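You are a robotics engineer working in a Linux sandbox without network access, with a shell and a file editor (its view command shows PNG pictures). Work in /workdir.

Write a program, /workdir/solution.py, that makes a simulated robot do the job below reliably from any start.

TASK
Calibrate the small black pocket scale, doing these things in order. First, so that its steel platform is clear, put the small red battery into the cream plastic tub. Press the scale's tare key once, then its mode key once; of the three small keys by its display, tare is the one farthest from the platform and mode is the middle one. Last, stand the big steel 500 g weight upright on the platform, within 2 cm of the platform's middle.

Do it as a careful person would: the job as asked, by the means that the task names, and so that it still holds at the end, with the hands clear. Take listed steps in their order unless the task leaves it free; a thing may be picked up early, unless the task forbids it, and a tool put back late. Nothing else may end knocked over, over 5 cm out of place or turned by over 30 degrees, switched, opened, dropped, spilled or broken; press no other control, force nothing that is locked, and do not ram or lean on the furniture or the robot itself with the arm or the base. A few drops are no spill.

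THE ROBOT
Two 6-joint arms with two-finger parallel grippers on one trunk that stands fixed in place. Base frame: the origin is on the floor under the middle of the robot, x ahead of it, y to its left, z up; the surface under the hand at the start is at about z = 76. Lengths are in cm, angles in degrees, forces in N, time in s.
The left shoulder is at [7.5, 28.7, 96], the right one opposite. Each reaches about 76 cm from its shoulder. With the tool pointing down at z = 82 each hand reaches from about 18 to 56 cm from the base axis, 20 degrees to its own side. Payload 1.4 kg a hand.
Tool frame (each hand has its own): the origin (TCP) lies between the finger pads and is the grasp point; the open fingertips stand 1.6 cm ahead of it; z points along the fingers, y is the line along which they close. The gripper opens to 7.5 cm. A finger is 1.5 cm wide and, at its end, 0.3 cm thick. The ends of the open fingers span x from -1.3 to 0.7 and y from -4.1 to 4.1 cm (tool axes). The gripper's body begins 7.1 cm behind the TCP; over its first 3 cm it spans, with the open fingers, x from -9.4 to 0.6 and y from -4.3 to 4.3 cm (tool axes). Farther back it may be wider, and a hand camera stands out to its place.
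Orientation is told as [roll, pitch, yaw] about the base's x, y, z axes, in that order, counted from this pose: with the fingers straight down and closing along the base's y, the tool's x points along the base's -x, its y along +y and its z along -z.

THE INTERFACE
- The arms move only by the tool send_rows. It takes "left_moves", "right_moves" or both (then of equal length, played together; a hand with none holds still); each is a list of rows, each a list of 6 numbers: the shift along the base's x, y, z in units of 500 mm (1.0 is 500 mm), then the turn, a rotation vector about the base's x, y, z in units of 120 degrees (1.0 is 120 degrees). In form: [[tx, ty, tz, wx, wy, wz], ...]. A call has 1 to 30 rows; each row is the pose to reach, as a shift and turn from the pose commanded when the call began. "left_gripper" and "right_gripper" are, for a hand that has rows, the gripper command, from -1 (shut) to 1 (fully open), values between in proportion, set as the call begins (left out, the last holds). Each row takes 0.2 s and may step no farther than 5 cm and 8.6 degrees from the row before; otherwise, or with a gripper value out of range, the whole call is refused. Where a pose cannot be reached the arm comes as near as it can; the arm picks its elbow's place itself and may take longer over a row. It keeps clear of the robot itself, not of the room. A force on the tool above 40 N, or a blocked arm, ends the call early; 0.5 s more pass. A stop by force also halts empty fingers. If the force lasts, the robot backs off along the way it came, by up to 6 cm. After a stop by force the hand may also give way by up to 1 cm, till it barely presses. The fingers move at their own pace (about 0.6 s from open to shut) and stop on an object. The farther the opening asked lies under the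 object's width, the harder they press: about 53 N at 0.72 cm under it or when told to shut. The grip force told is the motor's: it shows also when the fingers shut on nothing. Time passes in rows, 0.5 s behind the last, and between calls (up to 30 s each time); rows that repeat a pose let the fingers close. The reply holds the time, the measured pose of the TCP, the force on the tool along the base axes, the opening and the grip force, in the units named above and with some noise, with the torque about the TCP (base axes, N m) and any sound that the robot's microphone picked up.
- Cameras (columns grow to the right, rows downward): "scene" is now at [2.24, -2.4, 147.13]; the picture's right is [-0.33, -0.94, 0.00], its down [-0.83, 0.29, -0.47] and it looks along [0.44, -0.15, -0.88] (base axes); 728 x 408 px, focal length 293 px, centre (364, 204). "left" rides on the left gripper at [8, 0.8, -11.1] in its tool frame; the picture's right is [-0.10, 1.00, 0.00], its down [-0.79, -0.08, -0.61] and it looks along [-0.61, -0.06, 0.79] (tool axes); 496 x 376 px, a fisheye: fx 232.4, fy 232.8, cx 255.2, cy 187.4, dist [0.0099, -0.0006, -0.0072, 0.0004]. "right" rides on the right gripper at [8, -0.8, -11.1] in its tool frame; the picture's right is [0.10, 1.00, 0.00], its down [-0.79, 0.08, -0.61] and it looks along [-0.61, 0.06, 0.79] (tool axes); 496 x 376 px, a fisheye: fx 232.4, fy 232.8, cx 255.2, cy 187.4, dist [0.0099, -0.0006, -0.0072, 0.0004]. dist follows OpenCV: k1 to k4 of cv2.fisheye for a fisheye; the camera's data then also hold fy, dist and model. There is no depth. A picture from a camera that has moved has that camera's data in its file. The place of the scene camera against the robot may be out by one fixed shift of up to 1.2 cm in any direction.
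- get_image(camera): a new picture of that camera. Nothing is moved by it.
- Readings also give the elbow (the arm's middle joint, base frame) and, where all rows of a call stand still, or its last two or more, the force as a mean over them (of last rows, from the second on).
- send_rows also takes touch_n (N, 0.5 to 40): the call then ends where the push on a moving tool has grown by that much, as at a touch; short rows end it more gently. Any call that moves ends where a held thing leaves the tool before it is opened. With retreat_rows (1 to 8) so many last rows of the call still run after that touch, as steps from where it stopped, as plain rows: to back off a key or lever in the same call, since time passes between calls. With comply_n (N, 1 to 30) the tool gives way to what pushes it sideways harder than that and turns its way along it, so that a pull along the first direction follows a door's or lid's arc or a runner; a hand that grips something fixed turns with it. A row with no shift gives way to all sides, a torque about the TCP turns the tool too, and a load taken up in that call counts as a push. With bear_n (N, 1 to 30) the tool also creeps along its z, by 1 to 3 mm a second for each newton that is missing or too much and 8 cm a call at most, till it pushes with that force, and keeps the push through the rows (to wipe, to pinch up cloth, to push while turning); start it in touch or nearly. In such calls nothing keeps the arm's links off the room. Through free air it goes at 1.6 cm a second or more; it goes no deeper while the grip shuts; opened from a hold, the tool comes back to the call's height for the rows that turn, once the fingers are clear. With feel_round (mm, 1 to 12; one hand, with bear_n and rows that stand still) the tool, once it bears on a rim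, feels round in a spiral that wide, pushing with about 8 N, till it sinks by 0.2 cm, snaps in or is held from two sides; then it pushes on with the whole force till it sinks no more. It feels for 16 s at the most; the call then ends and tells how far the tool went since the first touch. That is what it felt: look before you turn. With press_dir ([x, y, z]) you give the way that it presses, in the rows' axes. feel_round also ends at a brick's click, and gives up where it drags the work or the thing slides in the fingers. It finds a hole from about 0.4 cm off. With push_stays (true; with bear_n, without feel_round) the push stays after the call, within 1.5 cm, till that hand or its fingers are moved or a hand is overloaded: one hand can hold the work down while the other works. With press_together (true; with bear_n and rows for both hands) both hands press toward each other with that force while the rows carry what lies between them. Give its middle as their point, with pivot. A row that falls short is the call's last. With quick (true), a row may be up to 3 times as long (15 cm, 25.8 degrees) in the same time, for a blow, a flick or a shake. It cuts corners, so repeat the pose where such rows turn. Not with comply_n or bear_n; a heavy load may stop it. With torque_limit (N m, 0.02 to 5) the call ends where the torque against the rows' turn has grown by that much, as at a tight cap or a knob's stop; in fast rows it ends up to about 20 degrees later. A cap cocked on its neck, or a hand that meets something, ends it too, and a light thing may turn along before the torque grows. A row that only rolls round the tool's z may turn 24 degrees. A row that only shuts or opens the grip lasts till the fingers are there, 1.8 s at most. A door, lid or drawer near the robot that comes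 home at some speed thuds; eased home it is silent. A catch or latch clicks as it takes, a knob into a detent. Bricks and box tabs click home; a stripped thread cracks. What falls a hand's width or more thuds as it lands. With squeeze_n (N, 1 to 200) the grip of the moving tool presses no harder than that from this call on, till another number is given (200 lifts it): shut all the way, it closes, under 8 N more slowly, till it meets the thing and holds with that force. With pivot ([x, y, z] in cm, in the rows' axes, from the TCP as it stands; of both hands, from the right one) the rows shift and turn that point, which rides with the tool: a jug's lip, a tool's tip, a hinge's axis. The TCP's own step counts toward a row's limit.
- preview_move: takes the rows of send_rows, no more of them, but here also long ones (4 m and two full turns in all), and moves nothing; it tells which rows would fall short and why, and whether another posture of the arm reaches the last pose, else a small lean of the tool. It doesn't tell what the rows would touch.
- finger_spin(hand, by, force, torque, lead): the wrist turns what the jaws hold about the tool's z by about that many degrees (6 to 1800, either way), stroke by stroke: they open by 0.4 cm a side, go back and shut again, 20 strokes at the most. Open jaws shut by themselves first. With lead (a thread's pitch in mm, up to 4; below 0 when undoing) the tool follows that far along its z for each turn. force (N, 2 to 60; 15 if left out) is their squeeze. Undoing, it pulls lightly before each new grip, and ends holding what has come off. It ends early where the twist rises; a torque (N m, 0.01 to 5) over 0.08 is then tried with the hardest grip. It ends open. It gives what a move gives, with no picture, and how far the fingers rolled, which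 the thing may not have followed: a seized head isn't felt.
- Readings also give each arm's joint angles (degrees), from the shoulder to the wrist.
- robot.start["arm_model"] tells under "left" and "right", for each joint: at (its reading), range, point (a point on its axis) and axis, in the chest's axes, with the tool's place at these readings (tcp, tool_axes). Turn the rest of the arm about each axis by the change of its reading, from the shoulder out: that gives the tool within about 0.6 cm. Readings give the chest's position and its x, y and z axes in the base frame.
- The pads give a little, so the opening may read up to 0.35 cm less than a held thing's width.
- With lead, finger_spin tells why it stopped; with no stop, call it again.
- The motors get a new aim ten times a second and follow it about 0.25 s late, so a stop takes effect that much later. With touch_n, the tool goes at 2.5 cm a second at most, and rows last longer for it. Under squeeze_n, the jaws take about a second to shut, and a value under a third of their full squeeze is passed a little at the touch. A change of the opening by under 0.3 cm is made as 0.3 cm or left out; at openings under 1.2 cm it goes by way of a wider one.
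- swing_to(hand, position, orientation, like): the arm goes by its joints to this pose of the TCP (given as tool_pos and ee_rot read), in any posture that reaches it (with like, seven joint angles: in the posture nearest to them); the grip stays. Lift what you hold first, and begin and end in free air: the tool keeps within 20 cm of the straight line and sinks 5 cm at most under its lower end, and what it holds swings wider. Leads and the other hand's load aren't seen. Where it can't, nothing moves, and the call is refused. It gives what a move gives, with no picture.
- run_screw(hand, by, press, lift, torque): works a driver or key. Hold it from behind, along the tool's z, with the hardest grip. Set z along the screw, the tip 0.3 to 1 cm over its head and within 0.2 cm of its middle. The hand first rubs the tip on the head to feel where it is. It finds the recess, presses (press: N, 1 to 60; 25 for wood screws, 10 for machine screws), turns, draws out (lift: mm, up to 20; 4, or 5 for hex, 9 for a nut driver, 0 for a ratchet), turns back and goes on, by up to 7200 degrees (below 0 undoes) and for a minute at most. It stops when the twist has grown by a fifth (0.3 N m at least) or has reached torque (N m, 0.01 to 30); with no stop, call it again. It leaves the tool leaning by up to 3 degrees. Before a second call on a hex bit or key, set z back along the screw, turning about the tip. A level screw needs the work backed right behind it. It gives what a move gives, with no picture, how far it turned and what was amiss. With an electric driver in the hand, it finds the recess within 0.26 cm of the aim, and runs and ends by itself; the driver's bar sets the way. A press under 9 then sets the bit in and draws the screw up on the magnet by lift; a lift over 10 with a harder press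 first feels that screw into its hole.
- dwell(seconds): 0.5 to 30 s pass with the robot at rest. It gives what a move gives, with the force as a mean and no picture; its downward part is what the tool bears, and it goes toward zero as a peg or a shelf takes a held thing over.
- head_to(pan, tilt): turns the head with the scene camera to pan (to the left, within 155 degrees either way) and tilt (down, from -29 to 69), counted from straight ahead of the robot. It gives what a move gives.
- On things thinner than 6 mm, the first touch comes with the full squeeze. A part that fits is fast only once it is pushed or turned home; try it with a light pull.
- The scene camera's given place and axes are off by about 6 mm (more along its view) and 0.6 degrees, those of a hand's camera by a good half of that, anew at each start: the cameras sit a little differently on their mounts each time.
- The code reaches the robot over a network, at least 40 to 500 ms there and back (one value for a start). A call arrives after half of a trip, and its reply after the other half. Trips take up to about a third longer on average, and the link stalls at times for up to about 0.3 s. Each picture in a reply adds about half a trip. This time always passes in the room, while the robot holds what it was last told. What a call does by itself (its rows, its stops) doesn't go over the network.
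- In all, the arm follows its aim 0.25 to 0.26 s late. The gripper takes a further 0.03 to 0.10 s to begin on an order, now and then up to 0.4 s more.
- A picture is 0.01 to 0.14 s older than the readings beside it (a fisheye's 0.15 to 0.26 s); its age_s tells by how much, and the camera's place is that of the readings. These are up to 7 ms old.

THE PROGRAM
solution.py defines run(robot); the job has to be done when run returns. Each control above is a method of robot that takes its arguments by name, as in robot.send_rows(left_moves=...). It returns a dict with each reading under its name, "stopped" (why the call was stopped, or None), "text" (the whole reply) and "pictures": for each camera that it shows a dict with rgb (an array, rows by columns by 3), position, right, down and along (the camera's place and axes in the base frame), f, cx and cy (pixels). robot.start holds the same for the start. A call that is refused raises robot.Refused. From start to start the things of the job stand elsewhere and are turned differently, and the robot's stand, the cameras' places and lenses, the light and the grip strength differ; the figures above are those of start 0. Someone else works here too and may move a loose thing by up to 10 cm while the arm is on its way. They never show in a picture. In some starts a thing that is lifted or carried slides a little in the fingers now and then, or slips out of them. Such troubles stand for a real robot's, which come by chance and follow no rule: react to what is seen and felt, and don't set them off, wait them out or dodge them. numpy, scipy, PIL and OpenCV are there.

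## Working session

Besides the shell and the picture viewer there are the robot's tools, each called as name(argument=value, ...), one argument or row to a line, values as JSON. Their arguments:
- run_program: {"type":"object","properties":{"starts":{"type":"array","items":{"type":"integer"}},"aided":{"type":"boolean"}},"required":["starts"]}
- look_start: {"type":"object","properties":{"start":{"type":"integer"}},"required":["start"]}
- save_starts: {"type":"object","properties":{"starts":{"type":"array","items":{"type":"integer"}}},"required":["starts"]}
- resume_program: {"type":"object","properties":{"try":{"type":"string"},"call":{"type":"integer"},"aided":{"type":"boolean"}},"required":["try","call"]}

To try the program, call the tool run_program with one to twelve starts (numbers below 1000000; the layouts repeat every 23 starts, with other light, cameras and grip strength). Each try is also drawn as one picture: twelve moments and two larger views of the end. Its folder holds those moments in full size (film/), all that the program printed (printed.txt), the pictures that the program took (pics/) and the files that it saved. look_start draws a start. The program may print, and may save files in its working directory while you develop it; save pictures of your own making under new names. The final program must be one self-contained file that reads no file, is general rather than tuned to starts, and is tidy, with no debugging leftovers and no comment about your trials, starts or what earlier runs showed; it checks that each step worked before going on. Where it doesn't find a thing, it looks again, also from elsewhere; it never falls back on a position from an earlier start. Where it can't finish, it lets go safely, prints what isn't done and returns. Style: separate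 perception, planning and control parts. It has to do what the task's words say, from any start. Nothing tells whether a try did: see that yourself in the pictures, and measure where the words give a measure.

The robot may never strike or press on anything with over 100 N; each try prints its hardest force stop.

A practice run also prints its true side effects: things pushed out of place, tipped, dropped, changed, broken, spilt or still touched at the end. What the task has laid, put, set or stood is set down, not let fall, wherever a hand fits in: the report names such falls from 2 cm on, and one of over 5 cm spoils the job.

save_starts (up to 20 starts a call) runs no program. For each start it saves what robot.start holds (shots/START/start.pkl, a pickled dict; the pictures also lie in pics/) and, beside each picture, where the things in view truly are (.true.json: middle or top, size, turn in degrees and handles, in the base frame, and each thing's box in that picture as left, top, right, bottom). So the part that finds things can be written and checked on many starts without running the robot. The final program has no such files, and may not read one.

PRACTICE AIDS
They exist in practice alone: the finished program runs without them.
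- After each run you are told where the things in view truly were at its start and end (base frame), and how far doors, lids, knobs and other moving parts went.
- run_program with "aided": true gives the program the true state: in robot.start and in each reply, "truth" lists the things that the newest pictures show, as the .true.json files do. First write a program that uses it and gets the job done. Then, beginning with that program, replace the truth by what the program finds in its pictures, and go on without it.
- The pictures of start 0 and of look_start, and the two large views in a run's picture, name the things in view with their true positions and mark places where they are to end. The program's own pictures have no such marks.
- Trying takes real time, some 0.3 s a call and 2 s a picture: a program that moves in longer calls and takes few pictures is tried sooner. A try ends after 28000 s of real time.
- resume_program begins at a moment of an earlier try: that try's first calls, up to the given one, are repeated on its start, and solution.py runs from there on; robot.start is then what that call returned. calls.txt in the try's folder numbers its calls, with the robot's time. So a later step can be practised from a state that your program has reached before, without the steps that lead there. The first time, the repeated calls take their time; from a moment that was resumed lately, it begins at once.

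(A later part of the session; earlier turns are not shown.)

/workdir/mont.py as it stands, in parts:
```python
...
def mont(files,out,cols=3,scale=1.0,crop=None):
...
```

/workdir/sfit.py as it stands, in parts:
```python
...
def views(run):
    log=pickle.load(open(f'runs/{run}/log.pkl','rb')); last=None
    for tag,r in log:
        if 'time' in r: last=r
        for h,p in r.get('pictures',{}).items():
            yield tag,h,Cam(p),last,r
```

```bash
cd /workdir; cat sfit.py; cat t3.py; cat solution.py; ls runs runs/005_start1
```

```text
from cam0 import *
from scipy.ndimage import map_coordinates, gaussian_filter
PAR=dict(zp=2.0,zd=2.0,zr=1.9,zk=2.05,pf=-5.6,pc=.15,pw=3.1,rw=3.1,pb=-2.72,d0=-5.1,d1=-3.32,dv0=-1.08,dv1=2.55,kw=.64,kf=-5.18,kb=-3.32,plb=5.3,zpl=2.1,kv=-2.0)
def model(p):
    E=[]
    def seg(a,b,n,z,kind,step=.25):
        a,b=np.array(a),np.array(b);m=max(2,int(np.linalg.norm(b-a)/step+1.5)) if isinstance(step,float) else step
        for t in np.linspace(0,1,m): E.append([*(a+(b-a)*t),z,*n,kind])
    for v in np.linspace(-2.8,2.8,23): E.append([p['pf']+p['pc']*(v/3)**2,v,p['zp'],1,-2*p['pc']*v/9,0])
    for s in (-1,1):
        seg((-5.2,s*p['pw']),(-2.9,s*p['pw']),(0,-s),p['zp'],1,10)
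        seg((-2.3,s*p['rw']),(.5,s*p['rw']),(0,-s),p['zr'],2,10)
        seg((2.2,s*p['rw']),(5.3,s*p['rw']),(0,-s),p['zr'],2,10)
        seg((-4.95,p['kv']+s*p['kw']),(-3.55,p['kv']+s*p['kw']),(0,s),p['zk'],5,3)
    seg((p['plb'],-2.4),(p['plb'],2.4),(-1,0),p['zpl'],3,18)
    seg((p['d0'],-.8),(p['d0'],2.3),(-1,0),p['zd'],4,14)
    seg((p['d1'],-.8),(p['d1'],2.3),(1,0),p['zd'],4,14)
    seg((-4.9,p['dv0']),(-3.5,p['dv0']),(0,-1),p['zd'],4,7)
    seg((-4.9,p['dv1']),(-3.5,p['dv1']),(0,1),p['zd'],4,7)
    seg((p['kf'],-2.35),(p['kf'],-1.65),(-1,0),p['zk'],5,4)
    seg((p['kb'],-2.35),(p['kb'],-1.65),(1,0),p['zk'],5,4)
    seg((p['pb'],-2.4),(p['pb'],2.4),(-1,0),p['zp'],6,16)
    E=np.array(E); return E[:,:3],np.c_[E[:,3:5],0*E[:,0]],E[:,5].astype(int)
def topview(c,centre,half,z,ppc):
    xs=np.arange(-half[0],half[0],1/ppc)+centre[0]; ys=np.arange(-half[1],half[1],1/ppc)+centre[1]
    X,Y=np.meshgrid(xs,ys,indexing='ij')
    m=c.proj(np.stack([X,Y,X*0+z],-1)).astype(np.float32)
    im=cv2.remap(c.rgb,m[...,0],m[...,1],cv2.INTER_LINEAR,borderMode=cv2.BORDER_CONSTANT)
    return im,xs,ys,m
def templ(yaw,shift,ppc,scale=1.):
    n=int(8.5*ppc); ss=3
    g=(np.arange((2*n+1)*ss)-((2*n+1)*ss-1)/2)/(ppc*ss)/scale
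    X,Y=np.meshgrid(g,g,indexing='ij')
    def uv(X,Y): return X*np.cos(yaw)+Y*np.sin(yaw),-X*np.sin(yaw)+Y*np.cos(yaw)
    def sd(u,v): 
        a,b=abs(u)-5.1,abs(v)-2.6
        return np.hypot(np.maximum(a,0),np.maximum(b,0))-1.2
    u,v=uv(X,Y)
    d=np.minimum(sd(u,v),np.minimum(sd(*uv(X-shift[0],Y-shift[1])),sd(*uv(X-shift[0]/2,Y-shift[1]/2))))
    L=(d>0)*1.;W=(d>0)*1.
    def box(u0,u1,v0,v1): return (u>u0)&(u<u1)&(v>v0)&(v<v1)
    L[box(-5.5,5.4,-3.1,3.1)]=.8; L[box(-2.5,5.3,-2.75,2.75)]=.7
    m=box(-5.1,-3.3,-1.1,2.55);L[m]=.55;W[m]=1.2
    L[box(-5.2,-3.3,-2.65,-1.35)]=.35
    M=(d<1.)*1.
    f=lambda a: cv2.resize(a.astype(np.float32),(2*n+1,2*n+1),interpolation=cv2.INTER_AREA)
    M=f(M);out=[]
    for a in (L,W):
        a=f(a);a=(a-(a*M).sum()/M.sum())*M; out.append(a/np.abs(a).sum()*2)
    return out
def coarse(c,centre,half,yaws,ppc=3,scales=(1.,)):
    im,xs,ys,m=topview(c,centre,half,78,ppc*2)
    im=cv2.resize(im,None,fx=.5,fy=.5,interpolation=cv2.INTER_AREA).astype(np.float32); xs=xs[::2]+.25/ppc;ys=ys[::2]+.25/ppc
    g=im.mean(2); ref=np.percentile(g,75)
    L=np.clip(np.log(np.maximum(g,1)/ref)/np.log(6)+1,0,1).astype(np.float32)
    w=(im[...,0]-im[...,2])/(im[...,0]+im[...,2]+40)
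    W=np.clip(w/max(np.percentile(w,75),.05),0,1.3).astype(np.float32)
    d=np.array(centre[:2])-c.pos[:2]; shift=-d/(c.pos[2]-76)*1.7
    res=[]
    for s in scales:
      for y in yaws:
        tl,tw=templ(y,shift,ppc,s)
        r=cv2.filter2D(L,-1,tl,borderType=cv2.BORDER_REPLICATE)+.5*cv2.filter2D(W,-1,tw,borderType=cv2.BORDER_REPLICATE)
        i,j=np.unravel_index(r.argmax(),r.shape); res.append((r[i,j],xs[i],ys[j],y,s))
    return sorted(res,reverse=True)
def finger_mask(c,width,hand):
    s=1 if hand=='left' else -1
    R=np.array([[-.10*s,1,0],[-.79,-.08*s,-.61],[-.61,-.06*s,.79]]).T; u,_,v=np.linalg.svd(R);R=u@v
    p=np.array([8,.8*s,-11.1]); m=np.zeros(c.rgb.shape[:2],np.uint8)
    for side in (-1,1):
        pts=np.array([[.7,0,1.7],[.7,.35,1.7],[-.7,0,1.7],[-.7,.35,1.7],[.7,0,-7.1],[.7,2.4,-7.1],[.7,2.4,-4.8],[-6,0,-7.1],[-6,2.4,-7.1]])
        pts[:,1]=side*(pts[:,1]+width/2)
        cv2.fillConvexPoly(m,cv2.convexHull(np.round(c.proj_c((pts-p)@R)).astype(np.int32)),1)
    m[270:]=1
    return cv2.dilate(m,np.ones((9,9),np.uint8))>0
def measure(c,gray,bad,Rc,tc,P,N,w):
    X=P@Rc.T+tc; uv=c.proj_c(X)
    T=np.cross(N,[0,0,1.]); t=c.proj_c(X+.01*T@Rc.T)-uv; n=np.c_[-t[:,1],t[:,0]]; n/=np.linalg.norm(n,axis=1)[:,None]
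    sc=((c.proj_c(X+.01*N@Rc.T)-uv)*n).sum(1)/.01; n*=np.sign(sc)[:,None]
    s=np.arange(-w-1,w+1.01,.25)
    S=uv[:,None]+n[:,None]*s[None,:,None]
    prof=map_coordinates(gray,[S[...,1],S[...,0]],order=1,mode='nearest')
    g=prof[:,6:]-prof[:,:-6]; s=s[3:-3]
    sc_=g*np.exp(-.5*(s/(w*1.2))**2)
    peak=np.zeros_like(g,bool); peak[:,1:-1]=(g[:,1:-1]>=g[:,2:])&(g[:,1:-1]>g[:,:-2])
    k=np.clip(np.where(peak,sc_,-1).argmax(1),1,len(s)-2); i=np.arange(len(P))
    a,b,d=g[i,k-1],g[i,k],g[i,k+1]
    off=s[k]+.25*np.clip((a-d)/(2*(a-2*b+d)-1e-9),-1,1)
    q=uv+n*off[:,None]
    h,wd=gray.shape
    vis=(uv[:,0]>2)&(uv[:,0]<wd-3)&(uv[:,1]>2)&(uv[:,1]<h-3)
    vis&=~bad[np.clip(uv[:,1].astype(int),0,h-1),np.clip(uv[:,0].astype(int),0,wd-1)]
    return q,n,vis&peak[i,k]&(b>8),vis,b
def fit(c,Rc,tc,bad,p=PAR):
    P,N,K=model(p); gray=gaussian_filter(c.rgb[...,1:].astype(float).mean(2),.5)
    ppc=c.f[0]/np.linalg.norm(tc); bloom=0
    for w,kinds in [(.7,(0,1,2,3)),(.4,(0,1,2,3)),(.25,(0,1,2,3,4)),(.15,range(7)),(.12,range(7))]:
        w=max(1.5,round(w*ppc*4)/4)
        q,n,ok,vis,b=measure(c,gray,bad,Rc,tc,P,N,w); use=ok&np.isin(K,list(kinds))
        if use.sum()<20: return None
        def f(x): return np.r_[((c.proj_c(P[use]@(rot(x[:3])@Rc).T+tc+x[3:6])-q[use])*n[use]).sum(1)-x[6],x[:3]*3,x[6]*2]
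        r=least_squares(f,np.r_[np.zeros(6),bloom],loss='cauchy',f_scale=max(.35,w/5))
        Rc=rot(r.x[:3])@Rc; tc=tc+r.x[3:6]; bloom=r.x[6]
    res=r.fun[:-4]
    return dict(R=Rc,t=tc,bloom=bloom,q=q,n=n,use=use,score=(abs(res)<.7).sum()/vis.sum(),rms=np.median(abs(res)),vis=vis.sum())
def Rz(a): return rot([0,0,a])
def detect(c,centre,hand,width,yaws=np.radians(np.arange(-15,16,5)),p=PAR):
    bad=finger_mask(c,width,hand); r=c.rgb.astype(float)
    bad|=cv2.dilate(((r[...,0]>1.7*r[...,1])&(r[...,0]>60)).astype(np.uint8),np.ones((5,5),np.uint8))>0
    best=None
    for s,x,y,yaw,sc in coarse(c,centre,(14,14),yaws,4,(.85,.92,1,1.08))[:3]:
        o=c.pos+(np.array([x,y,78])-c.pos)/sc-[0,0,2]
        f=fit(c,c.R.T@Rz(yaw),c.R.T@(o-c.pos),bad,p)
        if f and (best is None or f['score']>best['score']): best=f;best['c']=s
    return best
def draw(c,f,p=PAR,k=4):
    P,N,K=model(p); uv=c.proj_c(P@f['R'].T+f['t']); o=uv.mean(0).astype(int)-[75,75]
    M=np.array([[k,0,-o[0]*k],[0,k,-o[1]*k]],float); im=cv2.warpAffine(c.rgb,M,(150*k,150*k),flags=cv2.INTER_CUBIC)
    for a,u in zip(uv,f['use']): cv2.circle(im,tuple(np.round((a-o)*k).astype(int)),1,(0,255,0) if u else (255,0,0),-1)
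    return im
def views(run):
    log=pickle.load(open(f'runs/{run}/log.pkl','rb')); last=None
    for tag,r in log:
        if 'time' in r: last=r
        for h,p in r.get('pictures',{}).items():
            yield tag,h,Cam(p),last,r
from sfit import *
np.set_printoptions(precision=2,suppress=True,linewidth=200)
# nominal mounts from readings
M={}
D=[]
for h in ['left','right']:
    Rs=[];ps=[]
    for s in range(40):
        st=pickle.load(open(f'shots/{s}/start.pkl','rb')); c=Cam(st['pictures'][h])
        p=np.array(st[h+'_tool_pos']);R=rpy2R(st[h+'_ee_rot'])
        Rs.append(R.T@c.R);ps.append((c.pos-p)@R); D.append((h,c,st[h+'_width']))
    M[h]=(Rot.from_matrix(Rs).mean().as_matrix(),np.mean(ps,0)); print(h,M[h][0].round(4).tolist(),M[h][1],np.std(ps,0))
# outline: (x, y beyond the half opening, z)
def outline():
    zs=np.array([-4.5,-3.75,-3,-2.25,-1.25,-.5,.25,.9])
    out=np.c_[np.full(len(zs),.55),np.interp(zs,[-5,-1.3,1.6],[2.15,.65,.15]),zs]
    zi=np.array([-2,-1.25,-.5,.25,.8,1.3])
    inn=np.c_[np.interp(zi,[-5,1.6],[-5.8,-.7]),np.interp(zi,[-7,1],[.3,0]),zi]
    return out,inn
out,inn=outline(); apex=np.array([.4,.1,1.55])
def pts(out,inn,apex,w):
    P=[];T=[];
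    for side in (-1,1):
        chain=np.vstack([out,apex,inn[::-1]]); t=np.gradient(chain,axis=0); t[len(out)]=[0,-1,0]
        t[len(out)-1]=out[-1]-out[-2]; t[len(out)+1]=inn[-2]-inn[-1]
        P.append((chain+[0,w/2,0])*[1,side,1]); T.append(t*[1,side,1]*side)
    return np.vstack(P),np.vstack(T)
def meas(c,gray,uv,n,w):
    s=np.arange(-w-1,w+1.01,.25); S=uv[:,None]+n[:,None]*s[None,:,None]
    prof=map_coordinates(gray,[S[...,1],S[...,0]],order=1,mode='nearest')
    g=prof[:,6:]-prof[:,:-6]; s=s[3:-3]
    k=np.clip((g*np.exp(-.5*(s/(w*1.2))**2)).argmax(1),1,len(s)-2); i=np.arange(len(uv))
    a,b,d=g[i,k-1],g[i,k],g[i,k+1]
    return uv+n*(s[k]+.25*np.clip((a-d)/(2*(a-2*b+d)-1e-9),-1,1))[:,None],b>15
for it in range(5):
    res=[];ts=[];js=[]
    for h,c,w in D:
        R,p=M[h]; gray=gaussian_filter(c.rgb.astype(float).mean(2),.5); P,T=pts(out,inn,apex,w); t=np.zeros(4)
        for ww in (12,6,3,2):
            uv=c.proj_c((P-p-t[:3])@R); tt=c.proj_c((P+.01*T-p-t[:3])@R)-uv; n=np.c_[-tt[:,1],tt[:,0]]; n/=np.linalg.norm(n,axis=1)[:,None]
            if n[len(out),1]>0: n=-n
            q,ok=meas(c,gray,uv,n,ww)
            f=lambda x:np.r_[(((c.proj_c((P-p-x[:3])@R)-q)*n).sum(1)-x[3])*ok,x[:3]*.5,x[3]*2]
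            r=least_squares(f,t,loss='cauchy',f_scale=max(.4,ww/4)); t=r.x
        e=np.where(ok,r.fun[:-4],np.nan); ts.append(t)
        # residual as if mean shift is taken up by the model
        res.append(e); js.append([((c.proj_c((P+.01*np.array(d)*np.c_[np.ones(len(P)),np.sign(P[:,1]),np.ones(len(P))]-p-t[:3])@R)-c.proj_c((P-p-t[:3])@R))*n).sum(1)/.01 for d in np.eye(3)])
    res=np.array(res);ts=np.array(ts);J=np.mean(js,0); N=res.shape[1]//2
    e=np.nanmedian(np.vstack([res[:,:N],res[:,N:]]),0); J=(J[:,:N]+J[:,N:])/2
    m=np.median(ts,0); print(it,'mean t L',ts[:40].mean(0),'R',ts[40:].mean(0),'sd',ts.std(0),'res',np.nanmedian(abs(res)),np.nanpercentile(abs(res),90))
    no=len(out); out[:,1]-=e[:no]/J[1,:no]; apex[0]-=e[no]/J[0,no]; inn[::-1,0]-=np.clip(e[no+1:]/J[0,no+1:],-.5,.5)*0; inn[::-1,1]-=e[no+1:]/J[1,no+1:]
    sh=ts.mean(0)[:3]*[1,0,1]; out-=sh; inn-=sh; apex-=sh
print(out,apex,inn); print(ts[::8])
pickle.dump((M,out,inn,apex),open('finger.pkl','wb'))
h,c,w=D[-1]; im=cv2.resize(c.rgb,None,fx=4,fy=4,interpolation=cv2.INTER_CUBIC)
for a in c.proj_c((P-p-t[:3])@R): cv2.circle(im,tuple(np.round(a*4+1.5).astype(int)),2,(0,255,0),-1)
cv2.imwrite('v/a.png',im[560:1150,400:1650,::-1])
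import numpy as np, pickle, cv2
from scipy.spatial.transform import Rotation as Rot
DOWN=np.diag([-1.,1,-1])
def rot(v): return Rot.from_rotvec(v).as_matrix()
def rpy2R(r): return Rot.from_euler('xyz',r,degrees=True).as_matrix()@DOWN
def R2rpy(R): return Rot.from_matrix(R@DOWN).as_euler('xyz',degrees=True)
class X:
    def __init__(s,robot):
        s.r=robot; s.last=robot.start; s.log=[]
    def pose(s,h): return np.array(s.last[h+'_tool_pos']),rpy2R(s.last[h+'_ee_rot'])
    def rec(s,tag,r):
        s.last=r; s.log.append((tag,r)); return r
    def rows(s,h,d,w,step=3.,astep=7.,hold=0,**k):
        n=int(max(1,np.ceil(np.linalg.norm(d)/step),np.ceil(np.degrees(np.linalg.norm(w))/astep)))
        rows=[list(np.r_[np.array(d)*i/n/50,np.degrees(w)*i/n/120]) for i in range(1,n+1)]
        rows+=[rows[-1]]*hold
        return s.rec('move',s.r.send_rows(**{h+'_moves':[[float(x) for x in r] for r in rows]},**k))
    def go(s,h,p,rpy,**k):
        p0,R0=s.pose(h); R=rpy2R(rpy)
        r=s.rows(h,np.array(p)-p0,Rot.from_matrix(R@R0.T).as_rotvec(),**k)
        pass
        return r
    def img(s,c,tag='img'):
        r=s.r.get_image(camera=c); s.log.append((tag,r)); return r
    def save(s): pickle.dump(s.log,open('log.pkl','wb'))
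def run(robot):
    x=X(robot)
    x.go('left',[26,32,101],[0,0,0])
    x.go('right',[40,-3,90],[0,-28,0],right_gripper=-1)
    x.log.append(('mark',x.last))
    def st(d,**k):
        r=x.rows('right',np.array(d,float),np.zeros(3),**k); x.log[-1]=(('step',d),r)
    for ax in range(3):
        for s in (1,-1,1):
            for i in range(6):
                d=[0,0,0]; d[ax]=s*.2; st(d)
    for i in range(8): st([0,0,-.2])
    for i in range(3): x.rec('dwell',robot.dwell(seconds=1))
    for i in range(6): st([.05,0,0])
    x.save()
runs:
003_start0
004_start0
005_start1
005_start12
005_start13
005_start15
005_start19
005_start2
005_start3
005_start4
005_start5
005_start6
005_start8
005_start9
006_start1

runs/005_start1:
calls.txt
film
film.png
log.pkl
pics
printed.txt
solution.py
```

```bash
cd /workdir; cat mont.py lst.py; python3 lst.py | head -50; cat runs/005_start1/solution.py | tail -50; cat runs/005_start1/calls.txt | head -50
```

```text
import sys
from PIL import Image, ImageDraw
def mont(files,out,cols=3,scale=1.0,crop=None):
    ims=[]
    for f in files:
        im=Image.open(f).convert('RGB') if isinstance(f,str) else Image.fromarray(f)
        if crop: im=im.crop(crop)
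        im=im.resize((int(im.width*scale),int(im.height*scale)),Image.BICUBIC)
        if isinstance(f,str): ImageDraw.Draw(im).text((3,3),f.split('/')[-1],fill=(255,0,255))
        ims.append(im)
    w=max(i.width for i in ims);h=max(i.height for i in ims)
    W=Image.new('RGB',(w*cols,h*((len(ims)+cols-1)//cols)))
    for i,im in enumerate(ims): W.paste(im,((i%cols)*w,(i//cols)*h))
    W.save(out)
if __name__=='__main__':
    mont(sys.argv[4:],sys.argv[1],int(sys.argv[2]),float(sys.argv[3]))
import json,pickle,sys
for s in range(40):
    th={}
    for c in ['scene','left','right']:
        for t in json.load(open(f'shots/{s}/pics/000_{c}.true.json'))['things']:
            th.setdefault(t['name'],t)
    st=pickle.load(open(f'shots/{s}/start.pkl','rb'))
    print('==',s,'L',st['left_tool_pos'],'R',st['right_tool_pos'],st['head pan, tilt'],st['chest position'], st['pictures']['scene']['f'])
    for n in ['battery','spent battery tub','calibration weight','pocket scale platform','pocket scale']:
        t=th.get(n)
        if t: print('   ',n,t.get('centre',t.get('top')),t['size'],t['yaw'],t.get('foot_top_z'))
        else: print('   ',n,'MISSING')
    print('    others:',[(n,t.get('centre')) for n,t in th.items() if n not in ['battery','spent battery tub','calibration weight','pocket scale platform','pocket scale']])
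== 0 L [25.24, 10.22, 101.04] R [28.9, -16.21, 101.21] [-19.4, 62.2] [-0.0, 0.01, 96.01] 293.3
    battery [39.0, -6.7, 78.6] [4.4, 1.0, 1.0] 94.0 [78.1, 79.1]
    spent battery tub [40.8, 20.5, 79.0] [7.2, 7.0, 6.0] -56.0 [76.0, 82.0]
    calibration weight [28.6, -17.4, 79.3] [3.8, 3.8, 6.6] -105.0 [76.0, 82.6]
    pocket scale platform [39.9, -5.0, 78.1] [5.5, 7.8] -90.0 None
    pocket scale [38.5, -5.0, 77.1] [7.7, 12.7, 2.1] -90.0 [76.0, 78.1]
    others: [('weighing dish', [50.5, 22.5, 77.1]), ('tester slider', [49.4, -38.7, 77.7]), ('battery tester', [51.6, -42.0, 77.0]), ('woven mat', [63.0, -7.0, 76.1]), ('small weighing dish', [60.0, 22.5, 76.8])]
== 1 L [30.68, 13.21, 101.19] R [30.52, -13.38, 101.14] [17.9, 49.9] [0.02, 0.01, 96.01] 261.3
    battery [47.7, 2.0, 78.6] [4.4, 1.0, 1.0] -158.0 [78.1, 79.1]
    spent battery tub [38.2, 10.9, 79.0] [7.2, 7.0, 6.0] -72.0 [76.0, 82.0]
    calibration weight [44.0, -13.4, 79.3] [3.8, 3.8, 6.6] -164.0 [76.0, 82.6]
    pocket scale platform [44.9, 0.0, 78.1] [5.5, 7.8] -90.0 None
    pocket scale [43.5, 0.0, 77.1] [7.7, 12.7, 2.1] -90.0 [76.0, 78.1]
    others: [('weighing dish', [55.5, 27.5, 77.1]), ('tester slider', [54.4, -33.7, 77.7]), ('battery tester', [56.6, -37.0, 77.0]), ('small weighing dish', [65.0, 27.5, 76.8])]
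== 2 L [30.2, 13.92, 101.25] R [29.9, -15.03, 101.19] [-14.4, 66.1] [0.0, 0.01, 96.01] 324.4
    battery [47.0, 1.7, 78.6] [4.4, 1.0, 1.0] 131.0 [78.1, 79.1]
    spent battery tub [46.9, 19.2, 79.0] [7.2, 7.0, 6.0] 87.0 [76.0, 82.0]
    calibration weight [44.2, -9.1, 79.3] [3.8, 3.8, 6.6] 40.0 [76.0, 82.6]
    pocket scale platform [49.9, 0.0, 78.1] [5.5, 7.8] -90.0 None
    pocket scale [48.5, 0.0, 77.1] [7.7, 12.7, 2.1] -90.0 [76.0, 78.1]
    others: [('weighing dish', [60.5, 27.5, 77.1]), ('tester slider', [59.4, -33.7, 77.7])]
== 3 L [25.43, 10.23, 101.13] R [29.9, -14.98, 101.16] [-5.6, 68.8] [-0.01, -0.02, 96.0] 312.4
    battery [48.0, 1.9, 78.6] [4.4, 1.0, 1.0] 162.0 [78.1, 79.1]
    spent battery tub [40.6, 9.6, 79.0] [7.2, 7.0, 6.0] 20.0 [76.0, 82.0]
    calibration weight [43.9, -25.7, 79.3] [3.8, 3.8, 6.6] -67.0 [76.0, 82.6]
    pocket scale platform [49.9, 0.0, 78.1] [5.5, 7.8] -90.0 None
    pocket scale [48.5, 0.0, 77.1] [7.7, 12.7, 2.1] -90.0 [76.0, 78.1]
    others: [('tester slider', [59.4, -33.7, 77.7])]
== 4 L [30.53, 29.8, 101.0] R [24.48, -30.7, 101.07] [-45.7, 52.5] [0.0, 0.01, 96.01] 261.5
    battery [31.9, -25.9, 78.6] [4.4, 1.0, 1.0] -61.0 [78.0, 79.3]
    spent battery tub [42.1, -9.3, 79.0] [7.2, 7.0, 6.0] -25.0 [76.0, 82.0]
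    calibration weight [24.0, -44.0, 79.3] [3.8, 3.8, 6.6] 144.0 [76.0, 82.6]
    pocket scale platform [35.3, -28.2, 78.1] [5.5, 7.8] -135.0 None
    pocket scale [34.3, -27.2, 77.1] [7.7, 12.7, 2.1] -135.0 [76.0, 78.1]
    others: [('tester slider', [18.2, -58.8, 77.7]), ('woven mat', [50.2, -46.0, 76.1]), ('battery tester', [17.4, -62.6, 77.0])]
== 5 L [26.95, 19.49, 103.25] R [26.67, -6.01, 101.12] [11.2, 61.4] [0.01, 0.02, 95.99] 249.2
    battery [42.3, 5.1, 78.6] [4.4, 1.0, 1.0] 146.0 [78.1, 79.1]
    spent battery tub [46.7, 34.0, 79.0] [7.2, 7.0, 6.0] 95.0 [76.0, 82.0]
    calibration weight [33.1, -12.8, 79.3] [3.8, 3.8, 6.6] 61.0 [76.0, 82.6]
    pocket scale platform [44.9, 5.0, 78.1] [5.5, 7.8] -90.0 None
    pocket scale [43.5, 5.0, 77.1] [7.7, 12.7, 2.1] -90.0 [76.0, 78.1]
    others: [('weighing dish', [55.5, 32.5, 77.1]), ('tester slider', [54.4, -28.7, 77.7])]
== 6 L [25.28, 10.19, 101.18] R [29.63, -15.47, 101.15] [-19.3, 68.8] [-0.0, 0.02, 96.01] 262.3
    battery [47.0, -0.6, 78.6] [4.4, 1.0, 1.0] -102.0 [78.1, 79.1]
    spent battery tub [37.7, 22.4, 79.0] [7.2, 7.0, 6.0] 41.0 [76.0, 82.0]
    calibration weight [33.8, -24.9, 79.3] [3.8, 3.8, 6.6] -82.0 [76.0, 82.6]
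    pocket scale platform [44.9, 0.0, 78.1] [5.5, 7.8] -90.0 None
    pocket scale [43.5, 0.0, 77.1] [7.7, 12.7, 2.1] -90.0 [76.0, 78.1]
    others: [('tester slider', [54.4, -33.7, 77.7]), ('weighing dish', [55.5, 27.5, 77.1]), ('battery tester', [56.6, -37.0, 77.0])]
== 7 L [26.05, 7.92, 101.19] R [30.58, -13.42, 101.16] [16.0, 58.8] [0.0, 0.02, 96.0] 330.6
    def fk(s,q):
        R=np.eye(3);t=np.zeros(3)
        for i in range(6):
            r=rot(s.ax[i]*np.radians(q[i]-s.at[i]))
            t=t+R@(s.pt[i]-r@s.pt[i]); R=R@r
        return R@s.tcp+t,R@s.R
    def ik(s,p,R,q0=None):
        def f(q):
            pp,RR=s.fk(q); return np.r_[pp-p,20*Rot.from_matrix(RR@R.T).as_rotvec()]
        q0=s.at if q0 is None else q0
        r=least_squares(f,np.clip(q0,s.rng[:,0]+.1,s.rng[:,1]-.1),bounds=(s.rng[:,0],s.rng[:,1]),max_nfev=40)
        return r.x,np.linalg.norm(r.fun)
from scipy.optimize import least_squares
def choose(arm,p,yaw,tmin=0):
    az=np.arctan2(p[1]-arm.pt[0][1],p[0]-arm.pt[0][0])
    for tilt in range(tmin,50,5):
        y=az+np.radians(yaw)
        R=rot(np.array([-np.sin(az),np.cos(az),0])*-np.radians(tilt))@rpy2R([0,0,np.degrees(y)])
        q,e=arm.ik(np.array(p,float),R)
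        if e<.05 and q[2]>35 and abs(q[3])<86: return list(R2rpy(R))
def run(robot):
    x=X(robot); A={h:Arm(robot.start,h) for h in ('left','right')}
    x.log.append(('start',robot.start))
    park={'left':[26,32,101],'right':[26,-32,101]}
    for h in park: x.go(h,park[h],[0,0,0])
    x.rec('head',robot.head_to(pan=0,tilt=58)); r=x.img('scene','survey')
    T={t['name']:t for t in robot.start['truth']+r['truth']}
    x.log.append(('truth',{'T':T}))
    def visit(h,name,d,yaw,tag,tmin=0,**k):
        p=np.array(T[name]['centre'])+d; o=choose(A[h],p,yaw,tmin)
        if o is None: print('skip',name,d); return
        x.go(h,list(p),o,**k); x.img(h,tag)
    side=T['pocket scale']['centre'][1]<-20
    h='right' if side else 'left'; s=1 if h=='left' else -1
    visit(h,'battery',[0,0,14],0,'bat',10)
    visit(h,'battery',[0,0,8],50*s,'bat',0)
    visit(h,'battery',[0,0,8],-70*s,'bat',0,**{h+'_gripper':-.3})
    visit(h,'battery',[0,0,6],0,'bat',25)
    visit(h,'spent battery tub',[0,0,14],0,'tub',15,**{h+'_gripper':-.75})
    visit(h,'spent battery tub',[0,0,7],0,'tub',20)
    visit(h,'spent battery tub',[0,0,16],0,'tub',15,**{h+'_gripper':1})
    if not side: x.go(h,park[h],[0,0,0])
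    h='right'
    visit(h,'pocket scale',[-2,0,16],0,'scale',10)
    visit(h,'pocket scale',[-4,-2,9],-30,'scale',20,right_gripper=-1)
    visit(h,'pocket scale',[-4,-2,11],50,'scale',0)
    visit(h,'calibration weight',[0,0,14],0,'weight',10,right_gripper=1)
    visit(h,'calibration weight',[0,0,8],0,'weight',20)
    visit(h,'calibration weight',[-1,0,6],0,'weight',20)
    x.save()
1 2.1 s send_rows
2 4.5 s send_rows
3 6.1 s head_to
4 6.3 s get_image
5 10.0 s send_rows
6 10.3 s get_image
7 12.9 s send_rows
8 13.2 s get_image
9 17.9 s send_rows
10 18.2 s get_image
11 21.6 s send_rows
12 21.8 s get_image
13 24.0 s send_rows
14 24.3 s get_image
15 25.9 s send_rows
16 26.2 s get_image
17 27.7 s send_rows
18 28.0 s get_image
19 30.9 s send_rows
20 34.3 s send_rows
21 34.6 s get_image
22 36.6 s send_rows
23 36.9 s get_image
24 40.2 s send_rows
25 40.5 s get_image
26 43.5 s send_rows
27 43.8 s get_image
28 45.3 s send_rows
29 45.6 s get_image
30 46.7 s send_rows
31 47.0 s get_imageTraceback (most recent call last):
  File "/workdir/lst.py", line 13, in <module>
    print('    others:',[(n,t.get('centre')) for n,t in th.items() if n not in ['battery','spent battery tub','calibration weight','pocket scale platform','pocket scale']])
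    ~~~~~^^^^^^^^^^^^^^^^^^^^^^^^^^^^^^^^^^^^^^^^^^^^^^^^^^^^^^^^^^^^^^^^^^^^^^^^^^^^^^^^^^^^^^^^^^^^^^^^^^^^^^^^^^^^^^^^^^^^^^^^^^^^^^^^^^^^^^^^^^^^^^^^^^^^^^^^^^^^^^^^^^^
BrokenPipeError: [Errno 32] Broken pipe
```

```bash
cd /workdir; cat > t8.py <<'E'
from sfit import *
from mont import mont
ims=[]
for s in [1,2,3,4,5,6,8,9,12,13,15,19]:
    for tag,h,c,last,r in views(f'005_start{s}'):
        if tag=='survey': ims.append(c.rgb)
mont(ims,'v/a.png',3,0.9)
E
python3 t8.py
```

```text
(no output)
```

View /workdir/v/a.png

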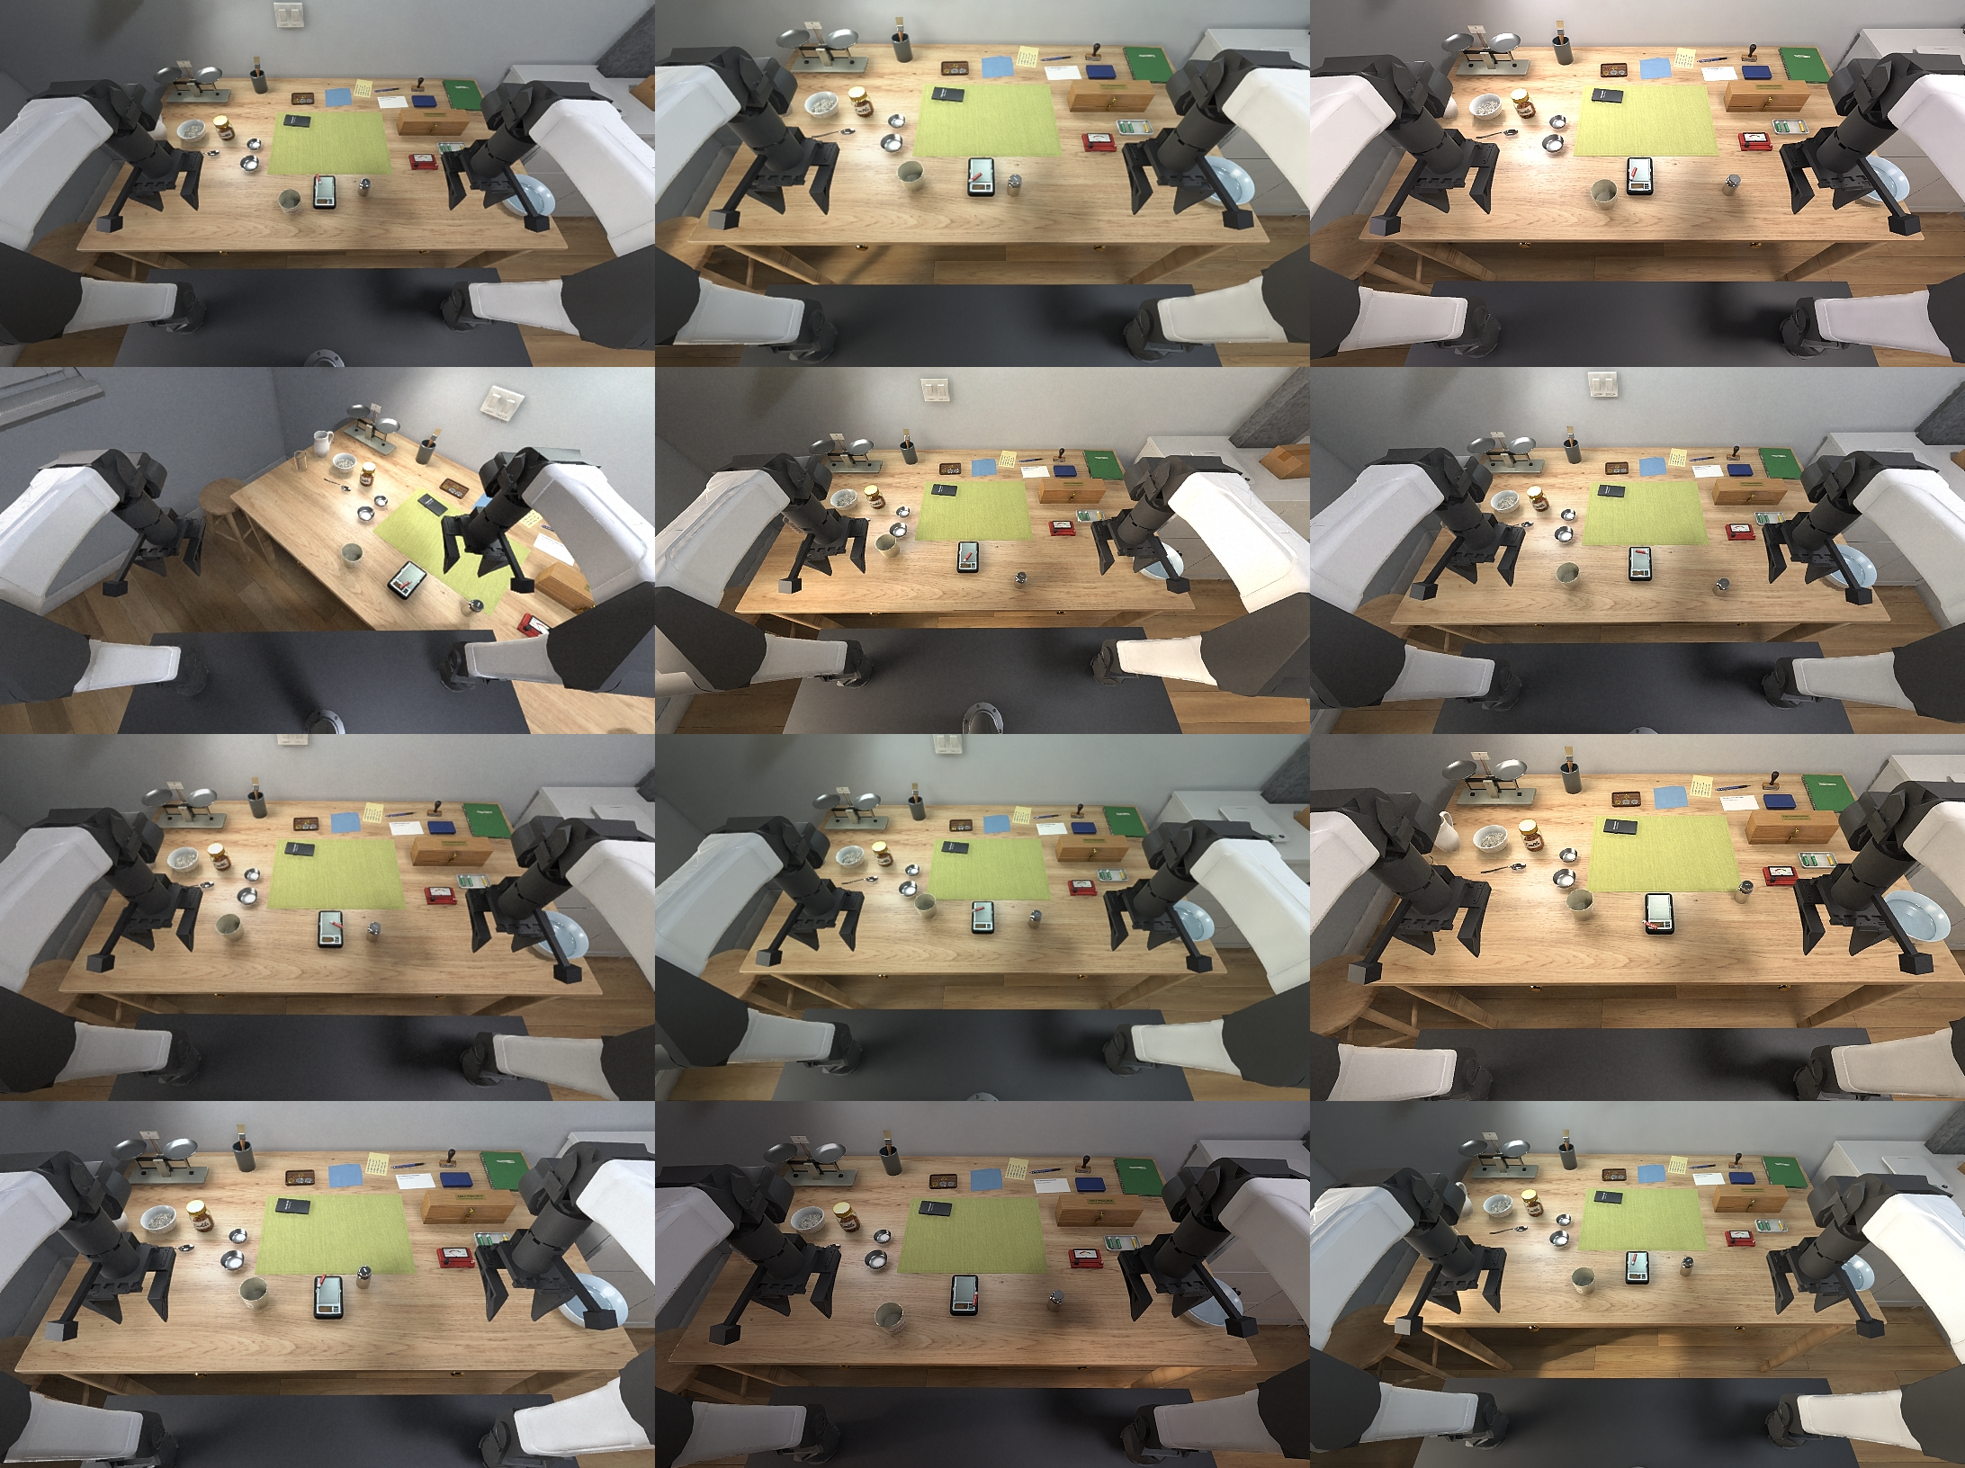

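```bash
cd /workdir; cat > t8.py <<'E'
from sfit import *
from mont import mont
for name,out in (('tub','v/a.png'),('weight','v/b.png')):
  ims=[]
  for s in [1,2,3,4,5,6,8,9,12,13,15,19]:
    k=[c.rgb for tag,h,c,last,r in views(f'005_start{s}') if tag==name]
    ims+=k
  mont(ims,out,6,1.2,(120,30,390,250))
E
python3 t8.py
```

```text
(no output)
```

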